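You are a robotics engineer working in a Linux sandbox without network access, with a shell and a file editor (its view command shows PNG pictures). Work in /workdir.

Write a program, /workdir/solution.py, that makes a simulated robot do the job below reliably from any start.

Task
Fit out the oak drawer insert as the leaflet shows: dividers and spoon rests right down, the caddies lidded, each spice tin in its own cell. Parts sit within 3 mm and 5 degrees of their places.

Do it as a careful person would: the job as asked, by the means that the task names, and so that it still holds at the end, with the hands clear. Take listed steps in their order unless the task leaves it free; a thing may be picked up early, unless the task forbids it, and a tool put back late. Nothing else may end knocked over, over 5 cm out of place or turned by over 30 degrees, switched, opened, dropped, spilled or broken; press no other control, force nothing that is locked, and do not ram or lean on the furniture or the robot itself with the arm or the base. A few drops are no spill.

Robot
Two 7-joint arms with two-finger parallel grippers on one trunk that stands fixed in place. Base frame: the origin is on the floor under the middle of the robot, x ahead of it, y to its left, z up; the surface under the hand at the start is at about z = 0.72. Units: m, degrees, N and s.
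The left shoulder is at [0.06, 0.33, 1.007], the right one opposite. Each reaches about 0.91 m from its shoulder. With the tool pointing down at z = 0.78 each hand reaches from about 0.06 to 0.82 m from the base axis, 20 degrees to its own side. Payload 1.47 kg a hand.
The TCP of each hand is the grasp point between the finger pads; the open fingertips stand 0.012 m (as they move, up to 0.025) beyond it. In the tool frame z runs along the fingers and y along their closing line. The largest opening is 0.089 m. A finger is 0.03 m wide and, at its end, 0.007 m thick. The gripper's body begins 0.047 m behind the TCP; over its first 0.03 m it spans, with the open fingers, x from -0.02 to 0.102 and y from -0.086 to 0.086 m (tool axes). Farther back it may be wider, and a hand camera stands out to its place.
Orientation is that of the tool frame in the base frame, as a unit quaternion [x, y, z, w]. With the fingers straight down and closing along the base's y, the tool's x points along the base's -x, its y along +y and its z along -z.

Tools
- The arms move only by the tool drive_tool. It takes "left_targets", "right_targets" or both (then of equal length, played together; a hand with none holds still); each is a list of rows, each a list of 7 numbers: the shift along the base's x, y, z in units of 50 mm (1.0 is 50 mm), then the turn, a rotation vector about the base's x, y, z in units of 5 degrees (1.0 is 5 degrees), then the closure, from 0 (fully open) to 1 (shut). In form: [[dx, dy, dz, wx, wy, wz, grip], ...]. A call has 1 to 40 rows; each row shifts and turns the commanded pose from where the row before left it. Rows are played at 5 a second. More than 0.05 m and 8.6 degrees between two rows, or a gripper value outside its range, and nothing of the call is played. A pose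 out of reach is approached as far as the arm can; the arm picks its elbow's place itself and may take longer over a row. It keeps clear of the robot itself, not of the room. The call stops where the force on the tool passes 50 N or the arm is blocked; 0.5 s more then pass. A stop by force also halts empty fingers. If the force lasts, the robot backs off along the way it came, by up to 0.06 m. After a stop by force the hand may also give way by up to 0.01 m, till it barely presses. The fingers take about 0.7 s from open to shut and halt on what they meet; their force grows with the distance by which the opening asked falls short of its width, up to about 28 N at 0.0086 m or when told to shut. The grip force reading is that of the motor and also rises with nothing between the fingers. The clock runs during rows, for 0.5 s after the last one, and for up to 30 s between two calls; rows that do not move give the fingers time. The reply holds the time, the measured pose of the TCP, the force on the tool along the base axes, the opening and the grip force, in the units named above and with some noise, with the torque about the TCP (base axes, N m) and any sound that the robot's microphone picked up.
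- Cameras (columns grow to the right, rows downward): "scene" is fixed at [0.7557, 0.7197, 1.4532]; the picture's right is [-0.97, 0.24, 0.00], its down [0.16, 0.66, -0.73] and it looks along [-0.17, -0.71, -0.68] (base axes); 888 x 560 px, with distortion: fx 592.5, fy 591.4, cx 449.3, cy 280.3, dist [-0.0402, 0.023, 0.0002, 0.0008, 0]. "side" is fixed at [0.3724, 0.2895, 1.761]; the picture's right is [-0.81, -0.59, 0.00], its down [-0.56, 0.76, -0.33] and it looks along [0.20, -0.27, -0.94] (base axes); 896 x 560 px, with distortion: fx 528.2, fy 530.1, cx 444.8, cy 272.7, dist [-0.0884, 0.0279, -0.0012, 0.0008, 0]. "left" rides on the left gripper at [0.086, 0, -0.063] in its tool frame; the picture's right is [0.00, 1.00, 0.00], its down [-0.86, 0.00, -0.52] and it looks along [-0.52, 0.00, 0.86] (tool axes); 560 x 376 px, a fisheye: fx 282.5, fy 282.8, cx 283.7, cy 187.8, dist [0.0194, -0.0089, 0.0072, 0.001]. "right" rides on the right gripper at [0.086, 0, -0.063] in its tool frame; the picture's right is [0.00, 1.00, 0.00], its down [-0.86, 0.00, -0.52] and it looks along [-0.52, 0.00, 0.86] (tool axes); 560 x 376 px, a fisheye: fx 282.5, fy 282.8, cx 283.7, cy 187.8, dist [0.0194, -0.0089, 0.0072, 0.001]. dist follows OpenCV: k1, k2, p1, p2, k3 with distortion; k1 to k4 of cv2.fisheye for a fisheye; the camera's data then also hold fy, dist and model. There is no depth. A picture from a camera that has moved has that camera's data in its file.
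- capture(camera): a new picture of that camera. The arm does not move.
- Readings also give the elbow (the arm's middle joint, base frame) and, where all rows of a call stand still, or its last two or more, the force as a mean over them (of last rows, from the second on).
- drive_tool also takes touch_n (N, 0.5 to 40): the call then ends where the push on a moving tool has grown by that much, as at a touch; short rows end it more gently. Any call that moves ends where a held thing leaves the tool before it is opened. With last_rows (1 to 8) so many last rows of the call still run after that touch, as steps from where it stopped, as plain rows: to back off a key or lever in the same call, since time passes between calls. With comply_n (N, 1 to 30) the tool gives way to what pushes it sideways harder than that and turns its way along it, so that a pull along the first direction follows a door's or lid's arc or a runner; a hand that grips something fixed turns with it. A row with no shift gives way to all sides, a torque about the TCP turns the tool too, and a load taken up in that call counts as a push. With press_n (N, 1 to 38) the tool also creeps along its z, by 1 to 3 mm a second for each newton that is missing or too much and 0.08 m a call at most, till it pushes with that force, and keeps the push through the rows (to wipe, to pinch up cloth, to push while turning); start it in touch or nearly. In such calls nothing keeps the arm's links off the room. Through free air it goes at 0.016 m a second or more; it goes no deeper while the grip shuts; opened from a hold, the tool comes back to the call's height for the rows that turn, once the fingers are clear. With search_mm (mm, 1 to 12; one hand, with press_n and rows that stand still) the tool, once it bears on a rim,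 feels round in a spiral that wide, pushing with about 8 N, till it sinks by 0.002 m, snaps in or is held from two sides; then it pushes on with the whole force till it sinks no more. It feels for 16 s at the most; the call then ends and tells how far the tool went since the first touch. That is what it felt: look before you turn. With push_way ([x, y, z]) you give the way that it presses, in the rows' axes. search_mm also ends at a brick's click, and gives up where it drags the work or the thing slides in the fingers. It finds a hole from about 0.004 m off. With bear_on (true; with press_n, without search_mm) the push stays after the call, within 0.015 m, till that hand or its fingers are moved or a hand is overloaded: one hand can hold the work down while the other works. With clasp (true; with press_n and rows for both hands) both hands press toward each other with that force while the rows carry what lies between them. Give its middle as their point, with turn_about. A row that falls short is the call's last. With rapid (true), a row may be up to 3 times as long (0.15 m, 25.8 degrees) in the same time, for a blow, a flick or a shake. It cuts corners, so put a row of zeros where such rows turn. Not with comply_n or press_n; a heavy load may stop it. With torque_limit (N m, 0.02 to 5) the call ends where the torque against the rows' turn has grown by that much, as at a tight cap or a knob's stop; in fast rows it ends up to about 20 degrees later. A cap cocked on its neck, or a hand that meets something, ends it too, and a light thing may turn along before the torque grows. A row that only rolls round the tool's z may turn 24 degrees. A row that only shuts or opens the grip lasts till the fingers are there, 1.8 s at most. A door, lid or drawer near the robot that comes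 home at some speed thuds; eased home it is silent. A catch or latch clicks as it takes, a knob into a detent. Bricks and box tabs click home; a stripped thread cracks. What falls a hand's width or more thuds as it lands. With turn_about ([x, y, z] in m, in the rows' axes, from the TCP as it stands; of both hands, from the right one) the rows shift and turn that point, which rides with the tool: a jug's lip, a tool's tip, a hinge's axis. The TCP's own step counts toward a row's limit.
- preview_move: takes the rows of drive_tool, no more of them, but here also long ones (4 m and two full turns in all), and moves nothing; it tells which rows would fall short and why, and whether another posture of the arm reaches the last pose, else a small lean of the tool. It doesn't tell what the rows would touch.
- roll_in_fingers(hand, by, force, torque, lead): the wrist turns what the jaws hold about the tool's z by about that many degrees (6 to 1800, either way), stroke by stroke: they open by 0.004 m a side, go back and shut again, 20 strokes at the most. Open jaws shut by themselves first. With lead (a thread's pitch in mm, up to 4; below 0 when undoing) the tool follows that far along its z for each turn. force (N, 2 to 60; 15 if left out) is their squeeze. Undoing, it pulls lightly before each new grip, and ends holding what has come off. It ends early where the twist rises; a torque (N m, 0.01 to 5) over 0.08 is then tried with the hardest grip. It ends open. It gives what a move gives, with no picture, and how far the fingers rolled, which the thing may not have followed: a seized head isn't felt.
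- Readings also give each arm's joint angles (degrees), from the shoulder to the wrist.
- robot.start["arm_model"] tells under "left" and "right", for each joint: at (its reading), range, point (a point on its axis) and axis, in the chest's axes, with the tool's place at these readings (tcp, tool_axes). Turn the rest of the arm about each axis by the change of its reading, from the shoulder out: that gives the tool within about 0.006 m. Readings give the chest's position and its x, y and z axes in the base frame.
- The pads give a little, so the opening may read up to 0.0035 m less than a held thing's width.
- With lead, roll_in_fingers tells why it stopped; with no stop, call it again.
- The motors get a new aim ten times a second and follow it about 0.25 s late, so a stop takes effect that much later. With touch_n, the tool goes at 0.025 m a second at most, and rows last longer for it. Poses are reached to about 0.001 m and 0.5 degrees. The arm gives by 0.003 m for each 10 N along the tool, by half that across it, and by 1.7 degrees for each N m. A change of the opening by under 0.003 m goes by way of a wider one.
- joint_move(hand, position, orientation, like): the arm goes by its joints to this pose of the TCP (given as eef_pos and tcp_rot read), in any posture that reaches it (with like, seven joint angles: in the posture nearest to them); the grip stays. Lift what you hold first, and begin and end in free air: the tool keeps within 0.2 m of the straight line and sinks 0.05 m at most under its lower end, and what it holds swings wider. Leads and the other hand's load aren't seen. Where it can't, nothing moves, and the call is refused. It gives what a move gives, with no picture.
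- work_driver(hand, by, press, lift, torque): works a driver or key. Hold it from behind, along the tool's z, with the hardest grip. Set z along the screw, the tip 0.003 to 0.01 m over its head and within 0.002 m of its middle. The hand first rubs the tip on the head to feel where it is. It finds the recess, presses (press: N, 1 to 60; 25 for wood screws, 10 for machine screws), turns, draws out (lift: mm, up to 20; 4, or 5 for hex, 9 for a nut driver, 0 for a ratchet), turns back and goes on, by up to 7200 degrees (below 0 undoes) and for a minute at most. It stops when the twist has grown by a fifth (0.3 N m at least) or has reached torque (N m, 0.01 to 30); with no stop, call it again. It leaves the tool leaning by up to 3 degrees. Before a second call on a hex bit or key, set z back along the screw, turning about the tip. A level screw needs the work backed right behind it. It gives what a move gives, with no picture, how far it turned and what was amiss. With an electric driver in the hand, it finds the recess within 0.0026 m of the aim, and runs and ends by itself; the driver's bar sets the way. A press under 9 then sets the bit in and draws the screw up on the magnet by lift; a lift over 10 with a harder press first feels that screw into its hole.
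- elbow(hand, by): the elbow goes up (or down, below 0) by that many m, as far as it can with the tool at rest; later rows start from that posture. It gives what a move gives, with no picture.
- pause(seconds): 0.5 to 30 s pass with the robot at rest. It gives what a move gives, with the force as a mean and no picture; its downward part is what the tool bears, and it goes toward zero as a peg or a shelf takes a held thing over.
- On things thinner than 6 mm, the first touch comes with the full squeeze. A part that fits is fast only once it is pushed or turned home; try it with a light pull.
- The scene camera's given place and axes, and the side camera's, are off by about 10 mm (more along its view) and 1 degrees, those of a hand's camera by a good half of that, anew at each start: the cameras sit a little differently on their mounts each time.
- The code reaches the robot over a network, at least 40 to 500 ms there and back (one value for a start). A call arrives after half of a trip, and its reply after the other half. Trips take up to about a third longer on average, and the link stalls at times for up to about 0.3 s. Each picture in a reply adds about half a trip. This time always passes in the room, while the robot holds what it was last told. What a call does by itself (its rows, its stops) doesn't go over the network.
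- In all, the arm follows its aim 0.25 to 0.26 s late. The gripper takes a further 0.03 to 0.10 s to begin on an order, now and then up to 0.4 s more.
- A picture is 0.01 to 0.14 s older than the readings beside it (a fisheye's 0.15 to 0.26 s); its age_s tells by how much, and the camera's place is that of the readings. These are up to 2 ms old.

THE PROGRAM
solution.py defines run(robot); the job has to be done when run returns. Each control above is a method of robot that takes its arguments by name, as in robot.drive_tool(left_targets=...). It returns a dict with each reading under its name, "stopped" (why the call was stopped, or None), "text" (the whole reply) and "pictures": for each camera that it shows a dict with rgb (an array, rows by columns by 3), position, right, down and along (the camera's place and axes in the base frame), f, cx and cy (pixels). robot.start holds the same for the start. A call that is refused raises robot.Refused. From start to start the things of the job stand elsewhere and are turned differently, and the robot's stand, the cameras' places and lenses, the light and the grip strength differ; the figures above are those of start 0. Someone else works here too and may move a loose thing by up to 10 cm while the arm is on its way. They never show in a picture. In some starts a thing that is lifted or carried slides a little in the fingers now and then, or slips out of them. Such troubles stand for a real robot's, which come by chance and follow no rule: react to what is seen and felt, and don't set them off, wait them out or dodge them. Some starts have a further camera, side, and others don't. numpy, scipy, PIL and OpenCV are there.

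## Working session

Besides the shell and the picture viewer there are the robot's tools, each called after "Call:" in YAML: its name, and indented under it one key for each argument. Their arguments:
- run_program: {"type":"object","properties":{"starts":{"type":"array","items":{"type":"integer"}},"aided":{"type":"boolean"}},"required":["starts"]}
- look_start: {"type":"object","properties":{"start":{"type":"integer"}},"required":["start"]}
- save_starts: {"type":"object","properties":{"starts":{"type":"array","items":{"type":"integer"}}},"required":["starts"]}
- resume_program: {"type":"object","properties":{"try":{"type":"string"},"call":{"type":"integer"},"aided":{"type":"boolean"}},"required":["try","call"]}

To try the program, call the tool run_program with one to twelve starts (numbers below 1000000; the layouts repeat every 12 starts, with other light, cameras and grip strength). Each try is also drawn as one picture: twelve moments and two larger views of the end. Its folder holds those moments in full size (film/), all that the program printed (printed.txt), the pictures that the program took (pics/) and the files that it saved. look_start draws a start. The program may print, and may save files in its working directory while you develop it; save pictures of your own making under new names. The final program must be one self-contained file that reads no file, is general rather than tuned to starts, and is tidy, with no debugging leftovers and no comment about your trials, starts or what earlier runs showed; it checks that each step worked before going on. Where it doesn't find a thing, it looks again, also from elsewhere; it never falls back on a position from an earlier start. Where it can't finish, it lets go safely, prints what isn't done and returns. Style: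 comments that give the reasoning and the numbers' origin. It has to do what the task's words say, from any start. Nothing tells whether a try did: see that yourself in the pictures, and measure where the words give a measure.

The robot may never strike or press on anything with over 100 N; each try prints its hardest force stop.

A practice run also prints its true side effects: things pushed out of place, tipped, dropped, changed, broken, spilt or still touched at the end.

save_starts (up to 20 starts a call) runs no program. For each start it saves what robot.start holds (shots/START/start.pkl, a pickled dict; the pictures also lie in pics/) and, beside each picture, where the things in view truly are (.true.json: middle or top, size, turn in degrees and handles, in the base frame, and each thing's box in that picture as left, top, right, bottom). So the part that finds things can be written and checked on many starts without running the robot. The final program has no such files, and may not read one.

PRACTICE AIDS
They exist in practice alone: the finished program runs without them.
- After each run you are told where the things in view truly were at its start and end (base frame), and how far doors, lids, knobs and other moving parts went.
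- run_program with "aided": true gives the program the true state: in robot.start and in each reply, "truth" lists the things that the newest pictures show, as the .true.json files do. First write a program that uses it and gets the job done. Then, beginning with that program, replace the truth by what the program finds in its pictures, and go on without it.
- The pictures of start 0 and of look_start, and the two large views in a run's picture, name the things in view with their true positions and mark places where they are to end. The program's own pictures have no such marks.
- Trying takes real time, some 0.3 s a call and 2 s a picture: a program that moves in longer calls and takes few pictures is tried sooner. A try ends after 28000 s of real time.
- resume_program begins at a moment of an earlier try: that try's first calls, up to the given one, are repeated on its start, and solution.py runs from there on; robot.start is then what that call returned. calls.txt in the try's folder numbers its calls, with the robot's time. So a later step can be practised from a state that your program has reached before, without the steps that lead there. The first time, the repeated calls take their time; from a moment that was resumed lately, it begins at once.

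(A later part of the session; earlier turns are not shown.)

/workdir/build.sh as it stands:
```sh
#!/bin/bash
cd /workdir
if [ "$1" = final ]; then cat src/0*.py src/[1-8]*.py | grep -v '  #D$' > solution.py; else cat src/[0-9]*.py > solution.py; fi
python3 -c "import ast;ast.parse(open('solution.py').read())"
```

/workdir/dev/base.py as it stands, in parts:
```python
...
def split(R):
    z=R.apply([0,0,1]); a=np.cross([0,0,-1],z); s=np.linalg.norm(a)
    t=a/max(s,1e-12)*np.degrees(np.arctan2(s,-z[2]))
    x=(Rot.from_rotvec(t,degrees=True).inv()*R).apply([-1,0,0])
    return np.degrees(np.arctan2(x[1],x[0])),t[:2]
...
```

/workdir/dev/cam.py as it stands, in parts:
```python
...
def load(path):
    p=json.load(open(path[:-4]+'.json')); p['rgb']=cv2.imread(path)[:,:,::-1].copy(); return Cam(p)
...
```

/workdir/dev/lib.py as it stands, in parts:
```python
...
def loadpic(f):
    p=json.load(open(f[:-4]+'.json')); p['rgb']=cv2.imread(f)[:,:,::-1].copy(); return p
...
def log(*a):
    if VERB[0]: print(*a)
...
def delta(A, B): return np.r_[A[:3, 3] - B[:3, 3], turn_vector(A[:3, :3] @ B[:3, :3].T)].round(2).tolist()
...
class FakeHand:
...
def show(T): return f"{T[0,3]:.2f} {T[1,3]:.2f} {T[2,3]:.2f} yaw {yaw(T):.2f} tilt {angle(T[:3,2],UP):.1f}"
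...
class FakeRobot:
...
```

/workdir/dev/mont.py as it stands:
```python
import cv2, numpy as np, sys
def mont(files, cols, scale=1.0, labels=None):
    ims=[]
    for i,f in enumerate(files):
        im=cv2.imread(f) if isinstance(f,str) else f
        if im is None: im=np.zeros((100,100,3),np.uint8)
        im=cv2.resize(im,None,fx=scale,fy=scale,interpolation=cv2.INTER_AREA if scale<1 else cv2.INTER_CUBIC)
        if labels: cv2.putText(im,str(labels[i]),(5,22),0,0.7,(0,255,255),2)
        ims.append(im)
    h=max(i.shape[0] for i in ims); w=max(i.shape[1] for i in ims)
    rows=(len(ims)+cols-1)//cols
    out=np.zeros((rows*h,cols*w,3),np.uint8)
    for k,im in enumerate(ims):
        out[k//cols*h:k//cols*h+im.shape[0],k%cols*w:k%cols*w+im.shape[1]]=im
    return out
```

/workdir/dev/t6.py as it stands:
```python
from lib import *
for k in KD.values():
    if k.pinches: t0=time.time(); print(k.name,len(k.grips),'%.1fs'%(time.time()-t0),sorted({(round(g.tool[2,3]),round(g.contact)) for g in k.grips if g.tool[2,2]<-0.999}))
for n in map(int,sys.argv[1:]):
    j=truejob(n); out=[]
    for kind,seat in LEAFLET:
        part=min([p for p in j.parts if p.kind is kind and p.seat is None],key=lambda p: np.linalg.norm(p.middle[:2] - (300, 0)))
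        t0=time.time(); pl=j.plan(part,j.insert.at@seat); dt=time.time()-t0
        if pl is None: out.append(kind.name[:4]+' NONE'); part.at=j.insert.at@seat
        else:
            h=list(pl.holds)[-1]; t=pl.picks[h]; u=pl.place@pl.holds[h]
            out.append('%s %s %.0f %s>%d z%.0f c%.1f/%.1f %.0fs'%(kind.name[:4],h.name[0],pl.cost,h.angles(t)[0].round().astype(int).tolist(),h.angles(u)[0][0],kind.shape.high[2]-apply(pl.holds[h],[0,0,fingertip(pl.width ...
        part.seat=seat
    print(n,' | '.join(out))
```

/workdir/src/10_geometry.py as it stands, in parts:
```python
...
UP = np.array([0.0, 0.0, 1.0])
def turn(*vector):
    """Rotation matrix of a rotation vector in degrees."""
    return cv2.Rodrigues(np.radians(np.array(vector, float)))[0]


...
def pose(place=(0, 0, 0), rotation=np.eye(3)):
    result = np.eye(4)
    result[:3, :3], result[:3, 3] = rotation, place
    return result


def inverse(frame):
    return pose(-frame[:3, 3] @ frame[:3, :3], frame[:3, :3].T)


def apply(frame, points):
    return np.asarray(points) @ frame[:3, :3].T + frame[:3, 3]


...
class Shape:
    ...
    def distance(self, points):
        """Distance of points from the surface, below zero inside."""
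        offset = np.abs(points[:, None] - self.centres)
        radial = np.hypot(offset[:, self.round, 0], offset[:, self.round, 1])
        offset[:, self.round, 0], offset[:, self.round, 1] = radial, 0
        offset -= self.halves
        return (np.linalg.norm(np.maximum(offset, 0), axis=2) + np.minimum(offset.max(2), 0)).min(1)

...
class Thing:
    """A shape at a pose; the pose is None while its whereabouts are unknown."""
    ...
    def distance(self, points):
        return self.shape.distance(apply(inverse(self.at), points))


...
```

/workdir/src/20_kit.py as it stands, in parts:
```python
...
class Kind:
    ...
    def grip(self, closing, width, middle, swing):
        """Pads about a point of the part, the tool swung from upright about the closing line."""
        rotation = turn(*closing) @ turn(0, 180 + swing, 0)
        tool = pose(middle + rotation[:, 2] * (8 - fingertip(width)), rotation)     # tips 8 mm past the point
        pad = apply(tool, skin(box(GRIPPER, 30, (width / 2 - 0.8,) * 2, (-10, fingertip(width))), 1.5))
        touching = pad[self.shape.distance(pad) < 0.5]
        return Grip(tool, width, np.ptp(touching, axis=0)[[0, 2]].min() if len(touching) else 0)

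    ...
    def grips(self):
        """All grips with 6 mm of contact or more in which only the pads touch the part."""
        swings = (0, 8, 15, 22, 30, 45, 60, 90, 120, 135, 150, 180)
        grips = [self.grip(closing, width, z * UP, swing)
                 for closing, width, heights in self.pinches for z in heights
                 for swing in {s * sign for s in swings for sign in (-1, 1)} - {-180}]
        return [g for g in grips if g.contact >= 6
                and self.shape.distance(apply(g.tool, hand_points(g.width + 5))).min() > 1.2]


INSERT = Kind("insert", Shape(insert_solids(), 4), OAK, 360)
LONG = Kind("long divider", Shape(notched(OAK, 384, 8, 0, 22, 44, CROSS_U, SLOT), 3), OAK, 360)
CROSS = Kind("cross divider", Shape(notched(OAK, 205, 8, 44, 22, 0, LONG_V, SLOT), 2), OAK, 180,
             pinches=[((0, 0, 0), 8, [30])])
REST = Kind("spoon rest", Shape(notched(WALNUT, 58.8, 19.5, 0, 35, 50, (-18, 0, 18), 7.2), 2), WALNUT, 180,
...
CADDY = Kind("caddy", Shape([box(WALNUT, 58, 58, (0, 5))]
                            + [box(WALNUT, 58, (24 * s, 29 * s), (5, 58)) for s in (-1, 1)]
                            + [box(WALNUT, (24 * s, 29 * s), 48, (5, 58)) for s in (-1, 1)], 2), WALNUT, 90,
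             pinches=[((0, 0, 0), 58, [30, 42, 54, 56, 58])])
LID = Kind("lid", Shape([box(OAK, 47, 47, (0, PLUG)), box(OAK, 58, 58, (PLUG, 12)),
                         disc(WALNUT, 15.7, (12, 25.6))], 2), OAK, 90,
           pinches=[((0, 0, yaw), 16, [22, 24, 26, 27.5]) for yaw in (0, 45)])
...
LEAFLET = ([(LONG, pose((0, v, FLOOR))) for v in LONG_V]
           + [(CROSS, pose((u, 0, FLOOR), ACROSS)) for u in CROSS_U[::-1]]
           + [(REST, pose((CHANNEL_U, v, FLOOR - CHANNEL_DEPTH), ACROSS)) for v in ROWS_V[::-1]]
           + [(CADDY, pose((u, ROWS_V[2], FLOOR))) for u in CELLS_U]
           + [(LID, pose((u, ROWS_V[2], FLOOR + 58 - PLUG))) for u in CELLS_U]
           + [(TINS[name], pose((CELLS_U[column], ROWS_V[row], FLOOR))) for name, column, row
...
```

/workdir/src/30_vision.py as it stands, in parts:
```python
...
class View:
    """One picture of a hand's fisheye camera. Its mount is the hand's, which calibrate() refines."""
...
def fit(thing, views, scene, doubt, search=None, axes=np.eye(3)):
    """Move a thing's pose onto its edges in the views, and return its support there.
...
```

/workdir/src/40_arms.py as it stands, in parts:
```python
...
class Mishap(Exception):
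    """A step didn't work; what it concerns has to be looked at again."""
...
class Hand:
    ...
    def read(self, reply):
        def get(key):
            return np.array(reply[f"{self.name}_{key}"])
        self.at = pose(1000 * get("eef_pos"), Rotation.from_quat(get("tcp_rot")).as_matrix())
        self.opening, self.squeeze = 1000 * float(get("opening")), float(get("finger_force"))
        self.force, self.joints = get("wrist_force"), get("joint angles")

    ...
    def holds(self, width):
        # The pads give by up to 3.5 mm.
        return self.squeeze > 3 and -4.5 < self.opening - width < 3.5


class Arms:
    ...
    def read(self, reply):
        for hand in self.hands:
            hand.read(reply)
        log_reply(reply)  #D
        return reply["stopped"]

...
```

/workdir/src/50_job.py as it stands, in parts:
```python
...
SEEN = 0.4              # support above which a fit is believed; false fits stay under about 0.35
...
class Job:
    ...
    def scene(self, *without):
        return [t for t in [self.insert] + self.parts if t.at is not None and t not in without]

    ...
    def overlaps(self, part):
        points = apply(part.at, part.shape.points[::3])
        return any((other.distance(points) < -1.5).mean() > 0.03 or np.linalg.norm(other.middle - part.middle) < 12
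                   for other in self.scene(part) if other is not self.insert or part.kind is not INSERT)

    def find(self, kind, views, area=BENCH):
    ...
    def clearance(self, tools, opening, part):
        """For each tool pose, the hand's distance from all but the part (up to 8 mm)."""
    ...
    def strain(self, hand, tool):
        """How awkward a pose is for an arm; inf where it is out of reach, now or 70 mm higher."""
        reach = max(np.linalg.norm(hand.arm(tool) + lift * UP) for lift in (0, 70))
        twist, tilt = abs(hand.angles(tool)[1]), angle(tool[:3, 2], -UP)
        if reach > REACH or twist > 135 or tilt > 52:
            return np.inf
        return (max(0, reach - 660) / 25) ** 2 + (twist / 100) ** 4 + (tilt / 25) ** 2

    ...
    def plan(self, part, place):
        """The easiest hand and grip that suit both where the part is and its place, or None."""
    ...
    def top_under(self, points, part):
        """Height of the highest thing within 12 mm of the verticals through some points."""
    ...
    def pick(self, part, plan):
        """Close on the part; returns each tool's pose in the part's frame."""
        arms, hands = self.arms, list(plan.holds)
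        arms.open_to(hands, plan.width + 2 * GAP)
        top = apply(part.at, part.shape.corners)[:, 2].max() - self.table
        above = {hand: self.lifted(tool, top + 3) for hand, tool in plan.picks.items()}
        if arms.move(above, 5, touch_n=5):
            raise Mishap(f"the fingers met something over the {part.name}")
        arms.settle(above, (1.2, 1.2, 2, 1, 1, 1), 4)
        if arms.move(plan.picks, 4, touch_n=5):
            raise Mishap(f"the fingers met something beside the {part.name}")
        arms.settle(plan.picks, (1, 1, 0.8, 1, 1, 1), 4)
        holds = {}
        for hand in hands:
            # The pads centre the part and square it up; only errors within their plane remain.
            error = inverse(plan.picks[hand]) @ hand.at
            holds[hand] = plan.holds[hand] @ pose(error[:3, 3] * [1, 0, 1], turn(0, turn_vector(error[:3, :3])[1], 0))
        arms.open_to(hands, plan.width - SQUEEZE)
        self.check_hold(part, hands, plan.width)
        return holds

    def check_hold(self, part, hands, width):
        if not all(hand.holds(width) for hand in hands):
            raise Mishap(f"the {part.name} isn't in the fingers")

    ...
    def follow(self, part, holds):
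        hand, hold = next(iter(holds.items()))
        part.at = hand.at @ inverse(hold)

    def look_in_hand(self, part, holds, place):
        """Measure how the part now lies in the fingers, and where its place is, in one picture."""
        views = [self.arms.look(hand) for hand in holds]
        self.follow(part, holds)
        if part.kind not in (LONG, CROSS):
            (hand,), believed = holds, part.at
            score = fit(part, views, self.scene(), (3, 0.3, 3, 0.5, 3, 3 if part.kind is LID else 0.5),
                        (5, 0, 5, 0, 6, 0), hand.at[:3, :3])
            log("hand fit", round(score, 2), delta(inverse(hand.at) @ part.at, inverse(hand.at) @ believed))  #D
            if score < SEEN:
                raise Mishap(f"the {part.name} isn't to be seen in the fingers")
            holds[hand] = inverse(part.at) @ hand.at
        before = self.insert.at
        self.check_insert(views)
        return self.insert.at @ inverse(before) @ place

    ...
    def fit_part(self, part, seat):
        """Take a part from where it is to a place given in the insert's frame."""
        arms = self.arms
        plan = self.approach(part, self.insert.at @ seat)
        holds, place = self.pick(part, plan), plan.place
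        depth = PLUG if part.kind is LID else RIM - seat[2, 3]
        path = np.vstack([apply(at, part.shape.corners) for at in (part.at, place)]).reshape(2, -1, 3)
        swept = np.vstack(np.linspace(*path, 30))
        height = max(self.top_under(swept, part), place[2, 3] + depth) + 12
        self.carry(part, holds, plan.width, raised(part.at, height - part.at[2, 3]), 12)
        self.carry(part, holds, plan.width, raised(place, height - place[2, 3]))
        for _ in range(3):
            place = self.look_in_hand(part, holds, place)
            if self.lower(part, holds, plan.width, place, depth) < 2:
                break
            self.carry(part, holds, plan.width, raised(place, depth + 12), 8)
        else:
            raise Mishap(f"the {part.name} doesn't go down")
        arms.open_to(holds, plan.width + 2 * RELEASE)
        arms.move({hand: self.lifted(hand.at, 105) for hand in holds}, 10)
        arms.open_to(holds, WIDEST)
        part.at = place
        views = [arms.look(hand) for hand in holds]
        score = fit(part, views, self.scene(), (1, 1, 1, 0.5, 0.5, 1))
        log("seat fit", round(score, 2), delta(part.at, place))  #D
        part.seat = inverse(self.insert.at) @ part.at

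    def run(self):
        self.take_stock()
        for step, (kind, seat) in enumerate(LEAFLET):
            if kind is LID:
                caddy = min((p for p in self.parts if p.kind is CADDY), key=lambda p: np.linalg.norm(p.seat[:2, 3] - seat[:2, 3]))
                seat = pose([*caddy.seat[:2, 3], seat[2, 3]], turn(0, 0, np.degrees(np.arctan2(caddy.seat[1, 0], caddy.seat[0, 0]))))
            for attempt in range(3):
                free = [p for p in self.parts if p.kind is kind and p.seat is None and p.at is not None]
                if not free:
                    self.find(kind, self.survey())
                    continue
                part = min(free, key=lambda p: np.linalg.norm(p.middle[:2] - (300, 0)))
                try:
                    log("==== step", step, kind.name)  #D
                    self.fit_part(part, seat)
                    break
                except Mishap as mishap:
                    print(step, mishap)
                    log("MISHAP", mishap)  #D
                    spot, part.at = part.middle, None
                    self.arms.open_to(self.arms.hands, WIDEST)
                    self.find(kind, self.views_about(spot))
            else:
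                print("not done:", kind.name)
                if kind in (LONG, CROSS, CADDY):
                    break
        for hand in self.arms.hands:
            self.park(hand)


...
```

```bash
cd /workdir && grep 'MISHAP\|====\|plan\|fit\|insert' runs/008_start3/log.txt | grep -v truth| cut -c1-200 | head -20; cat > dev/t7.py <<'E'
from lib import *
def pics(path):
    out=[]
    with open(path,'rb') as f:
        while True:
            try: out.append(pickle.load(f))
            except EOFError: return out
P=pics('/workdir/runs/008_start3/pics.pkl')
p=[q for q in P if len(q['scene'])>10][3]
j=Job(FakeRobot(3)); j.table=p['table']
for name,at in p['scene']:
    q=[q for q in [j.insert]+j.parts if q.at is None and q.name==name][0]; q.at=at; print(name,show(at))
part=max([q for q in j.parts if q.kind is LONG and q.at is not None],key=lambda q:q.at[0,3])
place=j.insert.at@LEAFLET[1][1]
toward_left=np.sign(part.at[1,0])
for swing,lean in ((20,6),(20,8),(15,8)):
    for hand in j.arms.hands:
        end=hand.side*toward_left
        hold=LONG.grip((0, 0, 90 - 90 * end), 8, np.array([158 * end, 0, 33]), swing).tool
        t=part.at @ pose(rotation=turn(-lean * toward_left, 0, 0))@hold
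        print(swing,lean,hand.name,j.strain(hand,t),j.clearance([t],18,part),j.strain(hand,place@hold),j.clearance([place@hold],13,part))
E
cd dev && python3 t7.py
```

```text
 121.9 c90 cpu6 insert 576.3 -2.9 720.2 yaw -85.3 tilt 0.0 [array([ 2.84, -2.37,  0.61,  0.08, -0.02,  0.51]), array([ 3.22, -1.59,  2.97,  0.19,  0.53,  0.1 ])]
 121.9 c90 cpu31 ==== step 0 long divider
 121.9 c90 cpu32 plan long divider 14.6 {'left': (array([-90., -15.,   0.]), 699, array([-162.,    0.,   49.])), 'right': (array([90., 15., -0.]), 696, array([162.,   0.,  49.]))}
 160.1 c96 cpu32 pick fit 0.48 [0.08, -0.27, 0.11, 0.0, 0.0, -0.01]
 176.3 c107 cpu32 insert fit 0.7 [0.07, -0.12, -0.0, 0.0, -0.0, -0.02]
 194.5 c119 cpu32 seat fit 0.88 [-0.42, -0.03, 0.81, -0.07, -0.06, -0.05]
 194.5 c119 cpu32 ==== step 1 long divider
 194.5 c119 cpu32 MISHAP no grip suits the long divider
 217.3 c135 cpu38 ==== step 1 long divider
 217.3 c135 cpu38 MISHAP no grip suits the long divider
 236.4 c148 cpu44 ==== step 1 long divider
 236.4 c148 cpu44 MISHAP no grip suits the long divider
insert 576.35 -2.93 720.19 yaw -85.34 tilt 0.0
long divider 791.66 -9.37 724.95 yaw -90.09 tilt 0.0
long divider 544.12 -5.65 787.02 yaw -85.29 tilt 0.4
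cross divider 614.95 290.62 725.68 yaw 179.97 tilt 0.0
cross divider 791.68 80.13 725.23 yaw 89.85 tilt 0.0
spoon rest 506.38 365.56 720.07 yaw 152.55 tilt 0.0
spoon rest 767.94 377.43 720.28 yaw 169.37 tilt 0.0
spoon rest 605.48 367.87 719.98 yaw 156.38 tilt 0.0
caddy 691.64 -290.83 719.83 yaw 89.12 tilt 0.0
caddy 646.71 -376.70 719.49 yaw 15.64 tilt 0.0
lid 742.19 -400.92 719.59 yaw 15.67 tilt 0.0
lid 775.53 -256.24 719.90 yaw 76.53 tilt 0.0
pepper tin 428.23 -312.68 718.51 yaw 10.49 tilt 0.0
paprika tin 606.56 -289.46 719.35 yaw 4.21 tilt 0.0
thyme tin 545.76 -385.82 718.48 yaw 3.68 tilt 0.0
curry tin 522.00 -274.05 719.32 yaw 11.35 tilt 0.0
20 6 left 5.4746768824481915 [0.43335725] 0.9820974040772561 [6.18503145]
20 6 right 5.036032879580672 [8.] 1.198237982269582 [5.87441289]
20 8 left 4.064583559394584 [-0.87233623] 0.9820974040772561 [6.18503145]
20 8 right 3.714467144502281 [8.] 1.198237982269582 [5.87441289]
15 8 left 4.138398342256198 [-0.89285308] 0.6635192860135547 [6.18237424]
15 8 right 3.690883406105847 [8.] 0.8642627088278512 [5.85597732]
```

```bash
cd /workdir && python3 - <<'E'
import re
p='src/50_job.py'; s=open(p).read()
s=s.replace('''        points = apply(part.at, part.shape.points[::3])
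        return any((other.distance(points) < -1.5).mean() > 0.03 or np.linalg.norm(other.middle - part.middle) < 12
                   for other in self.scene(part) if other is not self.insert or part.kind is not INSERT)
''','''        """Whether points 2 mm inside a part lie within something else."""
        core = apply(part.at, part.shape.points - 2 * part.shape.normals.sum(1))
        return any((other.distance(core) < -0.5).mean() > 0.02 for other in self.scene(part))
''')
s=s.replace('''        self.check_hold(part, hands, plan.width)
        return holds
''','''        self.check_hold(part, hands, plan.width)
        self.follow(part, holds)
        return holds
''')
s=s.replace('''        hand, hold = next(iter(holds.items()))
        part.at = hand.at @ inverse(hold)
''','''        """The held part's pose from the hands'. Of two hands, their places say more than their turns."""
        pads = 20 * np.vstack([np.eye(3), -np.eye(3)])
        own = np.vstack([apply(hold, pads) for hold in holds.values()])
        there = np.vstack([apply(hand.at, pads) for hand in holds])
        rotation = Rotation.align_vectors(there - there.mean(0), own - own.mean(0))[0].as_matrix()
        part.at = pose(there.mean(0) - rotation @ own.mean(0), rotation)
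''')
a=s.index("        if part.kind not in (LONG, CROSS):\n            (hand,)"); b=s.index("        before = self.insert.at")
s=s[:a]+'''        believed, axes = part.at, next(iter(holds)).at[:3, :3]
        score = fit(part, views, self.scene(), (3, 0.3, 3, 0.3, 3, 3 if part.kind is LID else 0.3),
                    (5, 0, 5, 0, 6 * (part.kind is not LONG), 0), axes)
        log("hand fit", round(score, 2), (np.reshape(delta(part.at @ pose(part.shape.middle), believed @ pose(part.shape.middle)), (2, 3)) @ axes).round(2).ravel())  #D
        if score < SEEN:
            raise Mishap(f"the {part.name} isn't to be seen in the fingers")
        for hand in holds:
            holds[hand] = inverse(part.at) @ believed @ holds[hand]
'''+s[b:]
s=s.replace("height = max(self.top_under(swept, part), place[2, 3] + depth) + 12","height = max(self.top_under(swept, part), self.table + 62, place[2, 3] + depth) + 10")
s=s.replace('''            else:
                print("not done:", kind.name)
                if kind in (LONG, CROSS, CADDY):
                    break''','''            else:
                print("not done:", kind.name)
                if kind in (LONG, CROSS, CADDY):
                    break''')
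open(p,'w').write(s)
p='src/20_kit.py'; s=open(p).read()
s=s.replace("pinches=[((0, 0, 0), 8, [30])])","pinches=[((0, 0, 0), 8, [(-20, 0, 30)])])")
s=s.replace("grips = [self.grip(closing, width, z * UP, swing)","grips = [self.grip(closing, width, z * UP if np.isscalar(z) else np.array(z), swing)")
open(p,'w').write(s)
E
cd dev && python3 t6.py 0 3 7 | cut -c1-1200
```

```text
cross divider 14 0.0s [(47, 22)]
spoon rest 44 0.1s [(45, 29), (51, 23)]
caddy 93 0.1s [(43, 30), (55, 24), (67, 12), (69, 10), (71, 7)]
lid 15 0.1s [(39, 6), (41, 6), (43, 6)]
pepper tin 93 0.1s [(45, 15), (58, 15), (68, 15), (71, 13), (74, 9)]
paprika tin 93 0.1s [(45, 15), (58, 15), (68, 15), (71, 13), (74, 9)]
thyme tin 93 0.1s [(45, 15), (58, 15), (68, 15), (71, 13), (74, 9)]
curry tin 93 0.1s [(45, 15), (58, 15), (68, 15), (71, 13), (74, 9)]
0 long r 18 [90, 15, 0]>76 z19 c8.0/8.0 0s | long r 31 [91, 20, -6]>76 z19 c8.0/8.0 0s | cros NONE | cros NONE | spoo l 7 [17, 0, 0]>-14 z30 c8.0/8.0 0s | spoo l 6 [-3, 0, 0]>-14 z30 c8.0/8.0 0s | spoo l 8 [7, 3, -22]>-14 z23 c8.0/8.0 0s | cadd r 10 [5, 0, 0]>-14 z10 c8.0/5.0 0s | cadd r 10 [78, 0, 0]>75 z10 c8.0/5.0 0s | lid r 11 [-2, -1, -15]>-14 z7 c8.0/8.0 0s | lid r 11 [-12, -3, -15]>-14 z7 c8.0/8.0 0s | pepp r 8 [-1, 0, 0]>0 z13 c8.0/6.0 3s | papr r 13 [26, 7, -13]>30 z9 c8.0/2.0 2s | thym r 8 [-29, 0, 0]>-28 z13 c8.0/6.0 2s | curr r 8 [28, 0, 0]>30 z13 c8.0/6.0 3s
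3 long r 15 [90, 15, 0]>94 z19 c8.0/8.0 0s | long r 31 [91, 20, -6]>95 z19 c8.0/8.0 0s | cros NONE | cros NONE | spoo l 7 [-27, 0, 0]>4 z30 c8.0/8.0 0s | spoo l 6 [-24, 0, 0]>4 z30 c8.0/8.0 0s | spoo l 7 [-11, -2, -8]>4 z30 c8.0/8.0 0s | cadd r 10 [-1, 0, 0]>4 z10 c8.0/5.0 0s | cadd r 11 [-74, 0, 0]>-85 z10 c8.0/5.0 0s | lid r 11 [-13, -3, -15]>4 z7 c8.0/8.0 0s | lid r 11 [16, 4, -14]>4 z7 c8.0/8.0 0s | pepp r 8 [22, 0, 0]>19 z13 c8.0/6.0 3s | papr r 14 [43, 10, -11]>49 z9 c8.0/2.0 2s | thym r 8 [6, 0, 0]>5 z13 c8.0/6.0 2s | curr r 8 [45, 0, 0]>49 z13 c8.0/6.0 3s
7 long r 15 [90, 15, 0]>82 z19 c8.0/8.0 0s | long r 31 [91, 20, -6]>82 z19 c8.0/8.0 0s | cros NONE | cros NONE | spoo l 6 [-28, 0, 0]>-7 z30 c8.0/8.0 0s | spoo l 7 [37, 0, 0]>-8 z30 c8.0/8.0 0s | spoo l 8 [1, 0, -15]>-7 z30 c8.0/8.0 0s | cadd r 10 [-5, 0, 0]>-7 z10 c8.0/5.0 0s | cadd r 11 [88, 0, 0]>82 z10 c8.0/5.0 0s | lid r 11 [-6, -2, -15]>-8 z7 c8.0/8.0 0s | lid r 11 [8, 2, -15]>-8 z7 c8.0/8.0 0s | pepp r 8 [8, 0, 0]>6 z13 c8.0/6.0 3s | papr r 13 [31, 8, -13]>37 z9 c8.0/2.0 2s | thym r 8 [7, 0, 0]>6 z13 c8.0/6.0 2s | curr r 8 [35, 0, 0]>36 z13 c8.0/6.0 3s
```

```bash
cd /workdir && python3 - <<'E'
p='src/20_kit.py'; s=open(p).read()
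s=s.replace("pinches=[((0, 0, 0), 8, [(-20, 0, 30)])])","pinches=[((0, 0, 0), 8, [30])])")
s=s.replace("grips = [self.grip(closing, width, z * UP if np.isscalar(z) else np.array(z), swing)","grips = [self.grip(closing, width, z * UP, swing)")
open(p,'w').write(s)
E
./build.sh && cd dev && python3 t6.py 0 | cut -c1-400 | tail -1
```

```text
0 long r 18 [90, 15, 0]>76 z19 c8.0/8.0 0s | long r 31 [91, 20, -6]>76 z19 c8.0/8.0 0s | cros l 6 [0, 0, 0]>-14 z22 c8.0/8.0 0s | cros l 6 [0, 0, 0]>-14 z22 c8.0/8.0 0s | spoo l 7 [17, 0, 0]>-14 z30 c8.0/8.0 0s | spoo l 6 [-3, 0, 0]>-14 z30 c8.0/8.0 0s | spoo l 8 [7, 3, -22]>-14 z23 c8.0/8.0 0s | cadd r 10 [5, 0, 0]>-14 z10 c8.0/5.0 0s | cadd r 10 [78, 0, 0]>75 z10 c8.0/5.0 0s | lid r 11 [-2, -1, 
```

Call:
run_program:
  starts: [1,3,8,10]
  aided: true

```text
start 1: the program ran to its end; ended at 409 s after 326 calls; force stops 2, the hardest at 55 N; side effects: none; picture: runs/009_start1/film.png
truly, at the start (base frame, m): oak drawer insert middle [0.565, 0.016, 0.748], turned -97.0 degrees; long divider middle [0.75, -0.01, 0.747], turned -90.0 degrees; cross divider middle [0.615, 0.29, 0.747], turned 0.0 degrees; long divider middle [0.792, -0.01, 0.747], turned -90.0 degrees; cross divider middle [0.615, 0.246, 0.747], turned 0.0 degrees; spoon rest middle [0.54, 0.407, 0.745], turned 39.0 degrees; spoon rest middle [0.501, 0.335, 0.745], turned -16.0 degrees; spoon rest middle [0.677, 0.386, 0.745], turned 36.0 degrees; pepper tin middle [0.432, -0.271, 0.751], turned -56.0 degrees; paprika tin middle [0.609, -0.254, 0.751], turned -102.0 degrees; thyme tin middle [0.469, -0.382, 0.751], turned -92.0 degrees; curry tin middle [0.518, -0.293, 0.751], turned -95.0 degrees; walnut caddy middle [0.688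, -0.25, 0.749], turned -88.0 degrees; caddy lid middle [0.794, -0.286, 0.733], turned -93.0 degrees; walnut caddy middle [0.697, -0.35, 0.749], turned -101.0 degrees; caddy lid middle [0.728, -0.439, 0.733], turned -101.0 degrees
truly, at the end (base frame, m): oak drawer insert middle [0.564, 0.012, 0.748], turned -97.0 degrees; long divider middle [0.53, 0.015, 0.754], turned -97.0 degrees; cross divider middle [0.557, -0.104, 0.798], turned -7.0 degrees; long divider middle [0.598, 0.007, 0.754], turned -96.0 degrees; cross divider middle [0.546, -0.112, 0.783], turned -6.0 degrees; spoon rest middle [0.54, 0.407, 0.745], turned 39.0 degrees; spoon rest middle [0.501, 0.335, 0.745], turned -16.0 degrees; spoon rest middle [0.677, 0.386, 0.745], turned 36.0 degrees; pepper tin middle [0.432, -0.271, 0.751], turned -56.0 degrees; paprika tin middle [0.609, -0.254, 0.751], turned -102.0 degrees; thyme tin middle [0.469, -0.382, 0.751], turned -92.0 degrees; curry tin middle [0.518, -0.293, 0.751], turned -95.0 degrees; walnut caddy middle [0.688, -0.25, 0.749], turned -88.0 degrees; caddy lid middle [0.794, -0.286, 0.733], turned -93.0 degrees; walnut caddy middle [0.697, -0.35, 0.749], turned -101.0 degrees; caddy lid middle [0.728, -0.439, 0.733], turned -101.0 degrees
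2 the cross divider doesn't go down
2 the cross divider doesn't go down
not done: cross divider

start 3: the program ran to its end; ended at 390 s after 261 calls; force stops 0; side effects: none; picture: runs/009_start3/film.png
truly, at the start (base frame, m): oak drawer insert middle [0.577, -0.003, 0.748], turned -85.0 degrees; long divider middle [0.75, -0.01, 0.747], turned -90.0 degrees; cross divider middle [0.615, 0.29, 0.747], turned 0.0 degrees; long divider middle [0.792, -0.01, 0.747], turned -90.0 degrees; cross divider middle [0.615, 0.246, 0.747], turned 0.0 degrees; spoon rest middle [0.506, 0.365, 0.745], turned -27.0 degrees; spoon rest middle [0.605, 0.367, 0.745], turned -24.0 degrees; spoon rest middle [0.768, 0.377, 0.745], turned -11.0 degrees; pepper tin middle [0.429, -0.313, 0.751], turned -128.0 degrees; paprika tin middle [0.608, -0.29, 0.751], turned -107.0 degrees; thyme tin middle [0.547, -0.387, 0.751], turned -54.0 degrees; curry tin middle [0.523, -0.275, 0.751], turned -90.0 degrees; walnut caddy middle [0.693, -0.291, 0.749], turned -91.0 degrees; caddy lid middle [0.776, -0.257, 0.733], turned -103.0 degrees; walnut caddy middle [0.648, -0.377, 0.749], turned -74.0 degrees; caddy lid middle [0.743, -0.401, 0.733], turned -74.0 degrees
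truly, at the end (base frame, m): oak drawer insert middle [0.577, -0.003, 0.748], turned -85.0 degrees; long divider middle [0.512, -0.004, 0.758], turned -84.0 degrees; cross divider middle [0.615, 0.29, 0.747], turned 0.0 degrees; long divider middle [0.54, -0.014, 0.776], turned -84.0 degrees; cross divider middle [0.615, 0.246, 0.747], turned 0.0 degrees; spoon rest middle [0.506, 0.365, 0.745], turned -27.0 degrees; spoon rest middle [0.605, 0.367, 0.745], turned -24.0 degrees; spoon rest middle [0.768, 0.377, 0.745], turned -11.0 degrees; pepper tin middle [0.429, -0.313, 0.751], turned -128.0 degrees; paprika tin middle [0.608, -0.29, 0.751], turned -107.0 degrees; thyme tin middle [0.547, -0.387, 0.751], turned -54.0 degrees; curry tin middle [0.523, -0.275, 0.751], turned -90.0 degrees; walnut caddy middle [0.693, -0.291, 0.749], turned -91.0 degrees; caddy lid middle [0.776, -0.257, 0.733], turned -103.0 degrees; walnut caddy middle [0.648, -0.377, 0.749], turned -74.0 degrees; caddy lid middle [0.743, -0.401, 0.733], turned -74.0 degrees
0 the long divider doesn't go down
0 the long divider doesn't go down
not done: long divider

start 8: the program ran to its end; ended at 456 s after 298 calls; force stops 2, the hardest at 54 N; side effects: none; picture: runs/009_start8/film.png
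truly, at the start (base frame, m): oak drawer insert middle [0.6, -0.01, 0.748], turned -95.0 degrees; long divider middle [0.75, -0.01, 0.747], turned -90.0 degrees; cross divider middle [0.615, 0.29, 0.747], turned 0.0 degrees; long divider middle [0.792, -0.01, 0.747], turned -90.0 degrees; cross divider middle [0.615, 0.246, 0.747], turned 0.0 degrees; spoon rest middle [0.546, 0.353, 0.745], turned 28.0 degrees; spoon rest middle [0.628, 0.368, 0.745], turned -1.0 degrees; spoon rest middle [0.625, 0.426, 0.745], turned -32.0 degrees; pepper tin middle [0.424, -0.337, 0.751], turned -71.0 degrees; paprika tin middle [0.606, -0.265, 0.751], turned -84.0 degrees; thyme tin middle [0.516, -0.371, 0.751], turned -64.0 degrees; curry tin middle [0.513, -0.285, 0.751], turned -87.0 degrees; walnut caddy middle [0.685, -0.265, 0.749], turned -87.0 degrees; caddy lid middle [0.783, -0.275, 0.733], turned -83.0 degrees; walnut caddy middle [0.61, -0.405, 0.749], turned -62.0 degrees; caddy lid middle [0.762, -0.414, 0.733], turned -91.0 degrees
truly, at the end (base frame, m): oak drawer insert middle [0.599, -0.014, 0.748], turned -95.0 degrees; long divider middle [0.565, -0.012, 0.754], turned -95.0 degrees; cross divider middle [0.598, -0.131, 0.798], turned -5.0 degrees; long divider middle [0.634, -0.018, 0.754], turned -95.0 degrees; cross divider middle [0.594, -0.139, 0.783], turned -5.0 degrees; spoon rest middle [0.546, 0.353, 0.745], turned 28.0 degrees; spoon rest middle [0.628, 0.368, 0.745], turned -1.0 degrees; spoon rest middle [0.625, 0.426, 0.745], turned -32.0 degrees; pepper tin middle [0.424, -0.337, 0.751], turned -71.0 degrees; paprika tin middle [0.606, -0.265, 0.751], turned -84.0 degrees; thyme tin middle [0.516, -0.371, 0.751], turned -64.0 degrees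; curry tin middle [0.513, -0.285, 0.751], turned -87.0 degrees; walnut caddy middle [0.685, -0.265, 0.749], turned -87.0 degrees; caddy lid middle [0.783, -0.275, 0.733], turned -83.0 degrees; walnut caddy middle [0.61, -0.405, 0.749], turned -62.0 degrees; caddy lid middle [0.762, -0.414, 0.733], turned -91.0 degrees
2 the cross divider doesn't go down
2 the cross divider doesn't go down
2 no grip suits the cross divider
not done: cross divider

start 10: the program ran to its end; ended at 535 s after 364 calls; force stops 0; side effects: none; picture: runs/009_start10/film.png
truly, at the start (base frame, m): oak drawer insert middle [0.546, -0.017, 0.748], turned -94.0 degrees; long divider middle [0.75, -0.01, 0.747], turned -90.0 degrees; cross divider middle [0.615, 0.29, 0.747], turned 0.0 degrees; long divider middle [0.792, -0.01, 0.747], turned -90.0 degrees; cross divider middle [0.615, 0.246, 0.747], turned 0.0 degrees; spoon rest middle [0.451, 0.379, 0.745], turned -38.0 degrees; spoon rest middle [0.575, 0.404, 0.745], turned -2.0 degrees; spoon rest middle [0.791, 0.232, 0.745], turned 36.0 degrees; pepper tin middle [0.492, -0.374, 0.751], turned -93.0 degrees; paprika tin middle [0.616, -0.284, 0.751], turned -88.0 degrees; thyme tin middle [0.602, -0.379, 0.751], turned -120.0 degrees; curry tin middle [0.446, -0.271, 0.751], turned -88.0 degrees; walnut caddy middle [0.702, -0.292, 0.749], turned -94.0 degrees; caddy lid middle [0.781, -0.287, 0.733], turned -88.0 degrees; walnut caddy middle [0.695, -0.373, 0.749], turned -90.0 degrees; caddy lid middle [0.781, -0.393, 0.733], turned -105.0 degrees
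truly, at the end (base frame, m): oak drawer insert middle [0.547, -0.018, 0.748], turned -94.0 degrees; long divider middle [0.513, -0.015, 0.754], turned -94.0 degrees; cross divider middle [0.551, -0.073, 0.783], turned -4.0 degrees; long divider middle [0.581, -0.02, 0.754], turned -94.0 degrees; cross divider middle [0.537, -0.141, 0.754], turned -4.0 degrees; spoon rest middle [0.451, 0.379, 0.745], turned -38.0 degrees; spoon rest middle [0.575, 0.404, 0.745], turned -2.0 degrees; spoon rest middle [0.791, 0.232, 0.745], turned 36.0 degrees; pepper tin middle [0.492, -0.374, 0.751], turned -93.0 degrees; paprika tin middle [0.616, -0.284, 0.751], turned -88.0 degrees; thyme tin middle [0.602, -0.379, 0.751], turned -120.0 degrees; curry tin middle [0.446, -0.271, 0.751], turned -88.0 degrees; walnut caddy middle [0.702, -0.292, 0.749], turned -94.0 degrees; caddy lid middle [0.781, -0.287, 0.733], turned -88.0 degrees; walnut caddy middle [0.695, -0.373, 0.749], turned -90.0 degrees; caddy lid middle [0.781, -0.393, 0.733], turned -105.0 degrees
3 the cross divider doesn't go down
not done: cross divider
```

```bash
cd /workdir; cat > lg <<'E'
#!/bin/bash
# lg RUN START [from-pattern] : condensed log
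f=$(ls -d /workdir/runs/$1_start$2)/log.txt
grep -v 'candidate\|truth\|  >\|settle' $f | sed -e 's/array(//g; s/])/]/g; s/stopped in row [0-9]* ([a-z]* hand): //; s/the force on the tool changed by as much as was asked; the commanded pose now lies on the row.s line, as far along as the tool got/touch/; s/ cpu[0-9]*//; s/  */ /g' | sed -n "/${3:-.}/,\$p" | cut -c1-${4:-190}
E
chmod +x lg; ./lg 009 3 | head -24;  ./lg 009 1 | head -30
```

```text
 121.7 c90 insert 576.3 -2.9 720.2 yaw -85.3 tilt 0.0 [[ 2.74, -2.54, 0.56, 0.07, -0.01, 0.53], [ 3.2 , -1.3 , 3.06, 0.24, 0.52, 0.09]]
 121.7 c90 ==== step 0 long divider
 121.7 c90 plan long divider 14.6 {'left': ([-90., -15., 0.], 699, [-162., 0., 49.]), 'right': ([90., 15., -0.], 696, [162., 0., 49.])}
 162.4 c96 pick fit 0.49 [-0.06, -0.48, 0.16, 0.0, 0.0, -0.09]
 179.8 c108 hand fit 0.54 [ 2.16 0.48 1.44 0.12 -0.66 0.05]
 179.8 c108 insert fit 0.71 [-0.06, -0.15, 0.0, 0.0, -0.0, 0.04]
 185.2 c112 lowered touch 43.25 [([-0.3, 1.9, 0.4], [0.71, -0.17, 43.25, 0.66, -0.13, -0.04], ([ 0.2, -1.9, -0.9], [0.14, -1.11, 41.85, -0.29, -0.09, 0.04]]
 186.8 c113 lowered touch 42.66 [([ 0.1, 0.3, -0.8], [-0.13, -0.0, 42.66, 0.66, -0.15, -0.21], ([ 0.2, -1.3, -0.6], [-0.84, -0.9, 36.13, -0.3, -0.08, -0.05]]
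 190.6 c118 hand fit 0.6 [ 0.05 0.05 -1.15 -0.06 -0.4 0.15]
 190.6 c118 insert fit 0.7 [0.06, 0.05, -0.0, 0.0, -0.0, -0.11]
 195.6 c122 lowered touch 46.48 [([-1.2, 0.9, 1.1], [-0.05, 0.68, 45.9, 0.48, 0.01, 0.14], ([ 0.8, -2.4, -0.6], [0.09, 0.73, 46.48, 0.59, -0.18, -0.03]]
 197.4 c123 lowered touch 44.78 [([0.6, 1.5, 0.4], [0.21, -0.18, 44.78, 0.57, -0.09, -0.01], ([-0.7, -1.9, -2.5], [-0.11, -0.27, 39.83, 0.92, 0.0, -0.09]]
 201.1 c128 hand fit 0.6 [-0.4 -0.04 0.03 0. 0.03 -0.09]
 201.1 c128 insert fit 0.69 [-0.03, 0.12, -0.0, 0.0, 0.0, 0.05]
 210.8 c137 lowered touch 46.54 [([0.7, 1.5, 0.7], [0.0, 0.63, 44.56, 0.7, -0.07, -0.05], ([ 0.2, -2.2, -0.6], [0.52, 0.54, 46.54, 0.47, -0.08, 0.02]]
 212.3 c138 lowered touch 44.55 [([-1.3, 1.9, 0.2], [0.24, 0.42, 44.55, 0.44, 0.17, -0.0], ([-0.3, -1.1, -0.4], [-0.07, 0.44, 41.81, 0.47, 0.25, -0.02]]
 213.5 c139 MISHAP the long divider doesn't go down
 233.6 c155 ==== step 0 long divider
 233.6 c155 plan long divider 30.7 {'left': ([-91., -20., -6.], 709, [-164., 0., 49.]), 'right': ([91., 20., -6.], 706, [164., 0., 49.])}
 248.3 c161 pick fit 0.54 [-0.1, 0.13, 0.2, 0.0, -0.0, -0.05]
 266.1 c173 hand fit 0.6 [ 0.9 0.43 0.33 0.14 -0.35 0.17]
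 266.1 c173 insert fit 0.68 [-0.1, -0.19, 0.0, 0.0, 0.0, -0.02]
 272.2 c176 lowered touch 16.9 [([-0.2, 0.3, 1.5], [-0.14, -0.06, 16.88, 0.45, 0.02, 0.02], ([-0.5, -2.2, -0.8], [0.11, -0.16, 16.9, 0.16, 0.04, 0.17]]
 273.8 c177 lowered touch 16.87 [([-0.7, 0.7, 0.7], [-0.38, -0.46, 16.87, 0.35, 0.41, -0.05], ([ 0.4, -3.2, -0.6], [-0.27, -0.5, 10.89, 0.08, 0.14, 0.02]]
 105.8 c90 insert 564.6 15.6 719.5 yaw -96.5 tilt 0.0 [[ 2.97, 7.74, -6.67, -0.35, -0.07, 0.16], [ 2.69, -0.69, -12. , -0.11, 0.02, -0.43]]
 105.8 c90 ==== step 0 long divider
 105.8 c90 plan long divider 14.8 {'left': ([-90., -15., -0.], 700, [-162., 0., 49.]), 'right': ([90., 15., 0.], 697, [162., 0., 49.])}
 145.1 c96 pick fit 0.52 [-0.19, -0.05, 0.25, -0.0, -0.0, 0.08]
 160.6 c108 hand fit 0.63 [-0.55 -0.06 2.82 -0. 0.3 -0.08]
 160.6 c108 insert fit 0.77 [-0.43, 0.3, 0.0, -0.0, -0.0, 0.0]
 166.9 c111 lowered None -1.94 [([0.4, 0.7, 1.1], [-0.11, -0.24, -3.02, -0.4, 0.27, 0.12], ([-1. , -0.9, 3.4], [0.28, -0.2, -1.94, -0.52, -0.07, 0.21]]
 174.4 c118 seat fit 0.85 [0.37, -0.08, 0.27, 0.11, -0.07, 0.19]
 174.4 c118 ==== step 1 long divider
 174.4 c118 plan long divider 30.9 {'left': ([-91., -15., -7.], 706, [-162., 0., 49.]), 'right': ([91., 15., -7.], 703, [162., 0., 49.])}
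 180.5 c125 pick fit 0.55 [-0.21, -0.1, 0.27, -0.0, -0.0, 0.05]
 195.3 c137 hand fit 0.6 [-0.07 -0.2 2.19 -0. 0.91 -0.15]
 195.3 c137 insert fit 0.75 [0.24, -0.31, 0.0, -0.0, 0.0, 0.06]
 201.7 c140 lowered touch 0.79 [([ 0.7, 2.1, -0.9], [0.11, 0.01, 0.79, -0.38, 0.15, 0.16], ([-0.3, -1.7, 0.6], [-0.02, -0.22, -1.02, -0.43, 0.31, 0.12]]
 209.1 c147 seat fit 0.74 [0.11, 0.45, 0.38, 0.06, -0.04, -0.02]
 209.1 c147 ==== step 2 cross divider
 209.1 c147 plan cross divider 6.1 {'left': ([0., 0., 0.], 561, [ 0., -0., 47.])}
 218.5 c154 pick fit 0.5 [-0.78, -0.21, 0.18, 0.0, -0.0, -0.07]
 231.8 c162 hand fit 0.64 [5.63 0.31 0.39 0.12 2.45 0.25]
 231.8 c162 insert fit 0.75 [-0.43, -0.06, -0.0, -0.0, -0.0, -0.11]
 236.4 c165 lowered touch 28.66 [([0.2, 0.5, 0. ], [0.85, -0.04, 28.66, -0.19, 0.65, -0.07]]
 238.0 c166 lowered touch 28.79 [([ 0.3, -1.1, 1.3], [0.63, 0.23, 28.79, 0.01, 0.07, 0.04]]
 240.1 c169 hand fit 0.55 [ 3.32 0.06 1.23 0.03 -4.71 0.06]
 240.1 c169 insert fit 0.76 [0.32, 0.22, -0.0, -0.0, -0.0, -0.04]
 244.5 c172 lowered touch 29.7 [([-0.3, 0.6, 1.1], [0.49, -0.51, 29.7, -0.27, 0.32, -0.0]]
 246.0 c173 lowered touch 29.75 [([0.7, 0.2, 0.3], [0.99, -0.81, 29.75, -0.06, -0.04, 0.12]]
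 248.2 c176 hand fit 0.6 [-4.96 0. 0.47 0.03 -6.2 -0.16]
 248.2 c176 insert fit 0.74 [0.17, 0.22, -0.0, -0.0, -0.0, -0.07]
 255.8 c183 lowered touch 29.83 [([ 1.7, -0.4, 0. ], [1.42, -0.53, 29.83, -0.29, -0.03, 0.32]]
 257.3 c184 lowered touch 29.83 [([-0.1, -0.5, 0.1], [1.52, -1.13, 29.83, -0.29, -0.03, 0.32]]
```

```bash
cd /workdir && ls runs/009_start1/pics | sed -n '1,12p;70,90p' | tr '\n' ' '; cat >> dev/lib.py <<'E'
def pics(run):
    out={}
    with open(f'/workdir/runs/{run}/pics.pkl','rb') as f:
        while True:
            try: p=pickle.load(f); out[p['n']]=p
            except EOFError: return out
class Run:
    def __init__(s,run):
        s.run=run; s.P=pics(run); s.H={k:FakeHand(k) for k in ('left','right')}
        s.files=[x for x in sorted(glob.glob(f'/workdir/runs/{run}/pics/*.png'),key=lambda x:int(os.path.basename(x).split('_')[0])) if '/000_' not in x]
        s.ns=list(s.P)
        for p in s.P.values(): s.H[p['hand']].mount_error=p['mount']
    def view(s,n):
        p=s.P[n]; h=s.H[p['hand']]; h.at=p['at']; h.opening=p['opening']
        v=View(loadpic(s.files[s.ns.index(n)]),h); v.tool=p['at']; return v
    def scene(s,n): return [Thing(KN[name].shape,at,name) for name,at in s.P[n]['scene']]
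    def job(s,n):
        j=Job(FakeRobot(0)); j.table=s.P[n]['table']
        for name,at in s.P[n]['scene']:
            q=[q for q in [j.insert]+j.parts if q.at is None and q.name==name][0]; q.at=at
        return j
E
cd dev && python3 - <<'E'
from lib import *
R=Run('009_start1'); print(R.ns, len(R.files), len(R.ns))
ims=[]
for n in (107,108,162,154):
    v=R.view(n); ims.append(cv2.resize((np.clip(v.rgb/255,0,1)**0.7*255).astype(np.uint8)[:,:,::-1],None,fx=1.4,fy=1.4))
cv2.imwrite('/workdir/view/a.png',np.vstack([np.hstack(ims[:2]),np.hstack(ims[2:])]))
print(R.P[162]['truth'])
E
```

```text
000_left.json 000_left.png 000_right.json 000_right.png 000_scene.json 000_scene.png 000_side.json 000_side.png 006_left.json 006_left.png 010_left.json 010_left.png 136_left.png 138_right.json 138_right.png 144_left.json 144_left.png 146_right.json 146_right.png 157_left.json 157_left.png 159_right.json 159_right.png 168_left.json 168_left.png 170_right.json 170_right.png 178_left.json 178_left.png 187_left.json 187_left.png 195_left.json 195_left.png [5, 8, 11, 14, 17, 20, 23, 26, 30, 33, 36, 39, 42, 45, 48, 51, 54, 58, 62, 66, 70, 74, 78, 82, 86, 90, 94, 96, 106, 108, 116, 118, 123, 125, 135, 137, 145, 147, 154, 162, 169, 176, 191, 194, 197, 200, 205, 214, 230, 246, 266, 269, 272, 275, 279, 282, 285, 288, 291, 294, 297, 300, 304, 307, 310, 313, 316, 319, 322, 325] 70 70Traceback (most recent call last):
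  File "<stdin>", line 5, in <module>
  File "/workdir/dev/lib.py", line 95, in view
    p=s.P[n]; h=s.H[p['hand']]; h.at=p['at']; h.opening=p['opening']
      ~~~^^^
KeyError: 107
```

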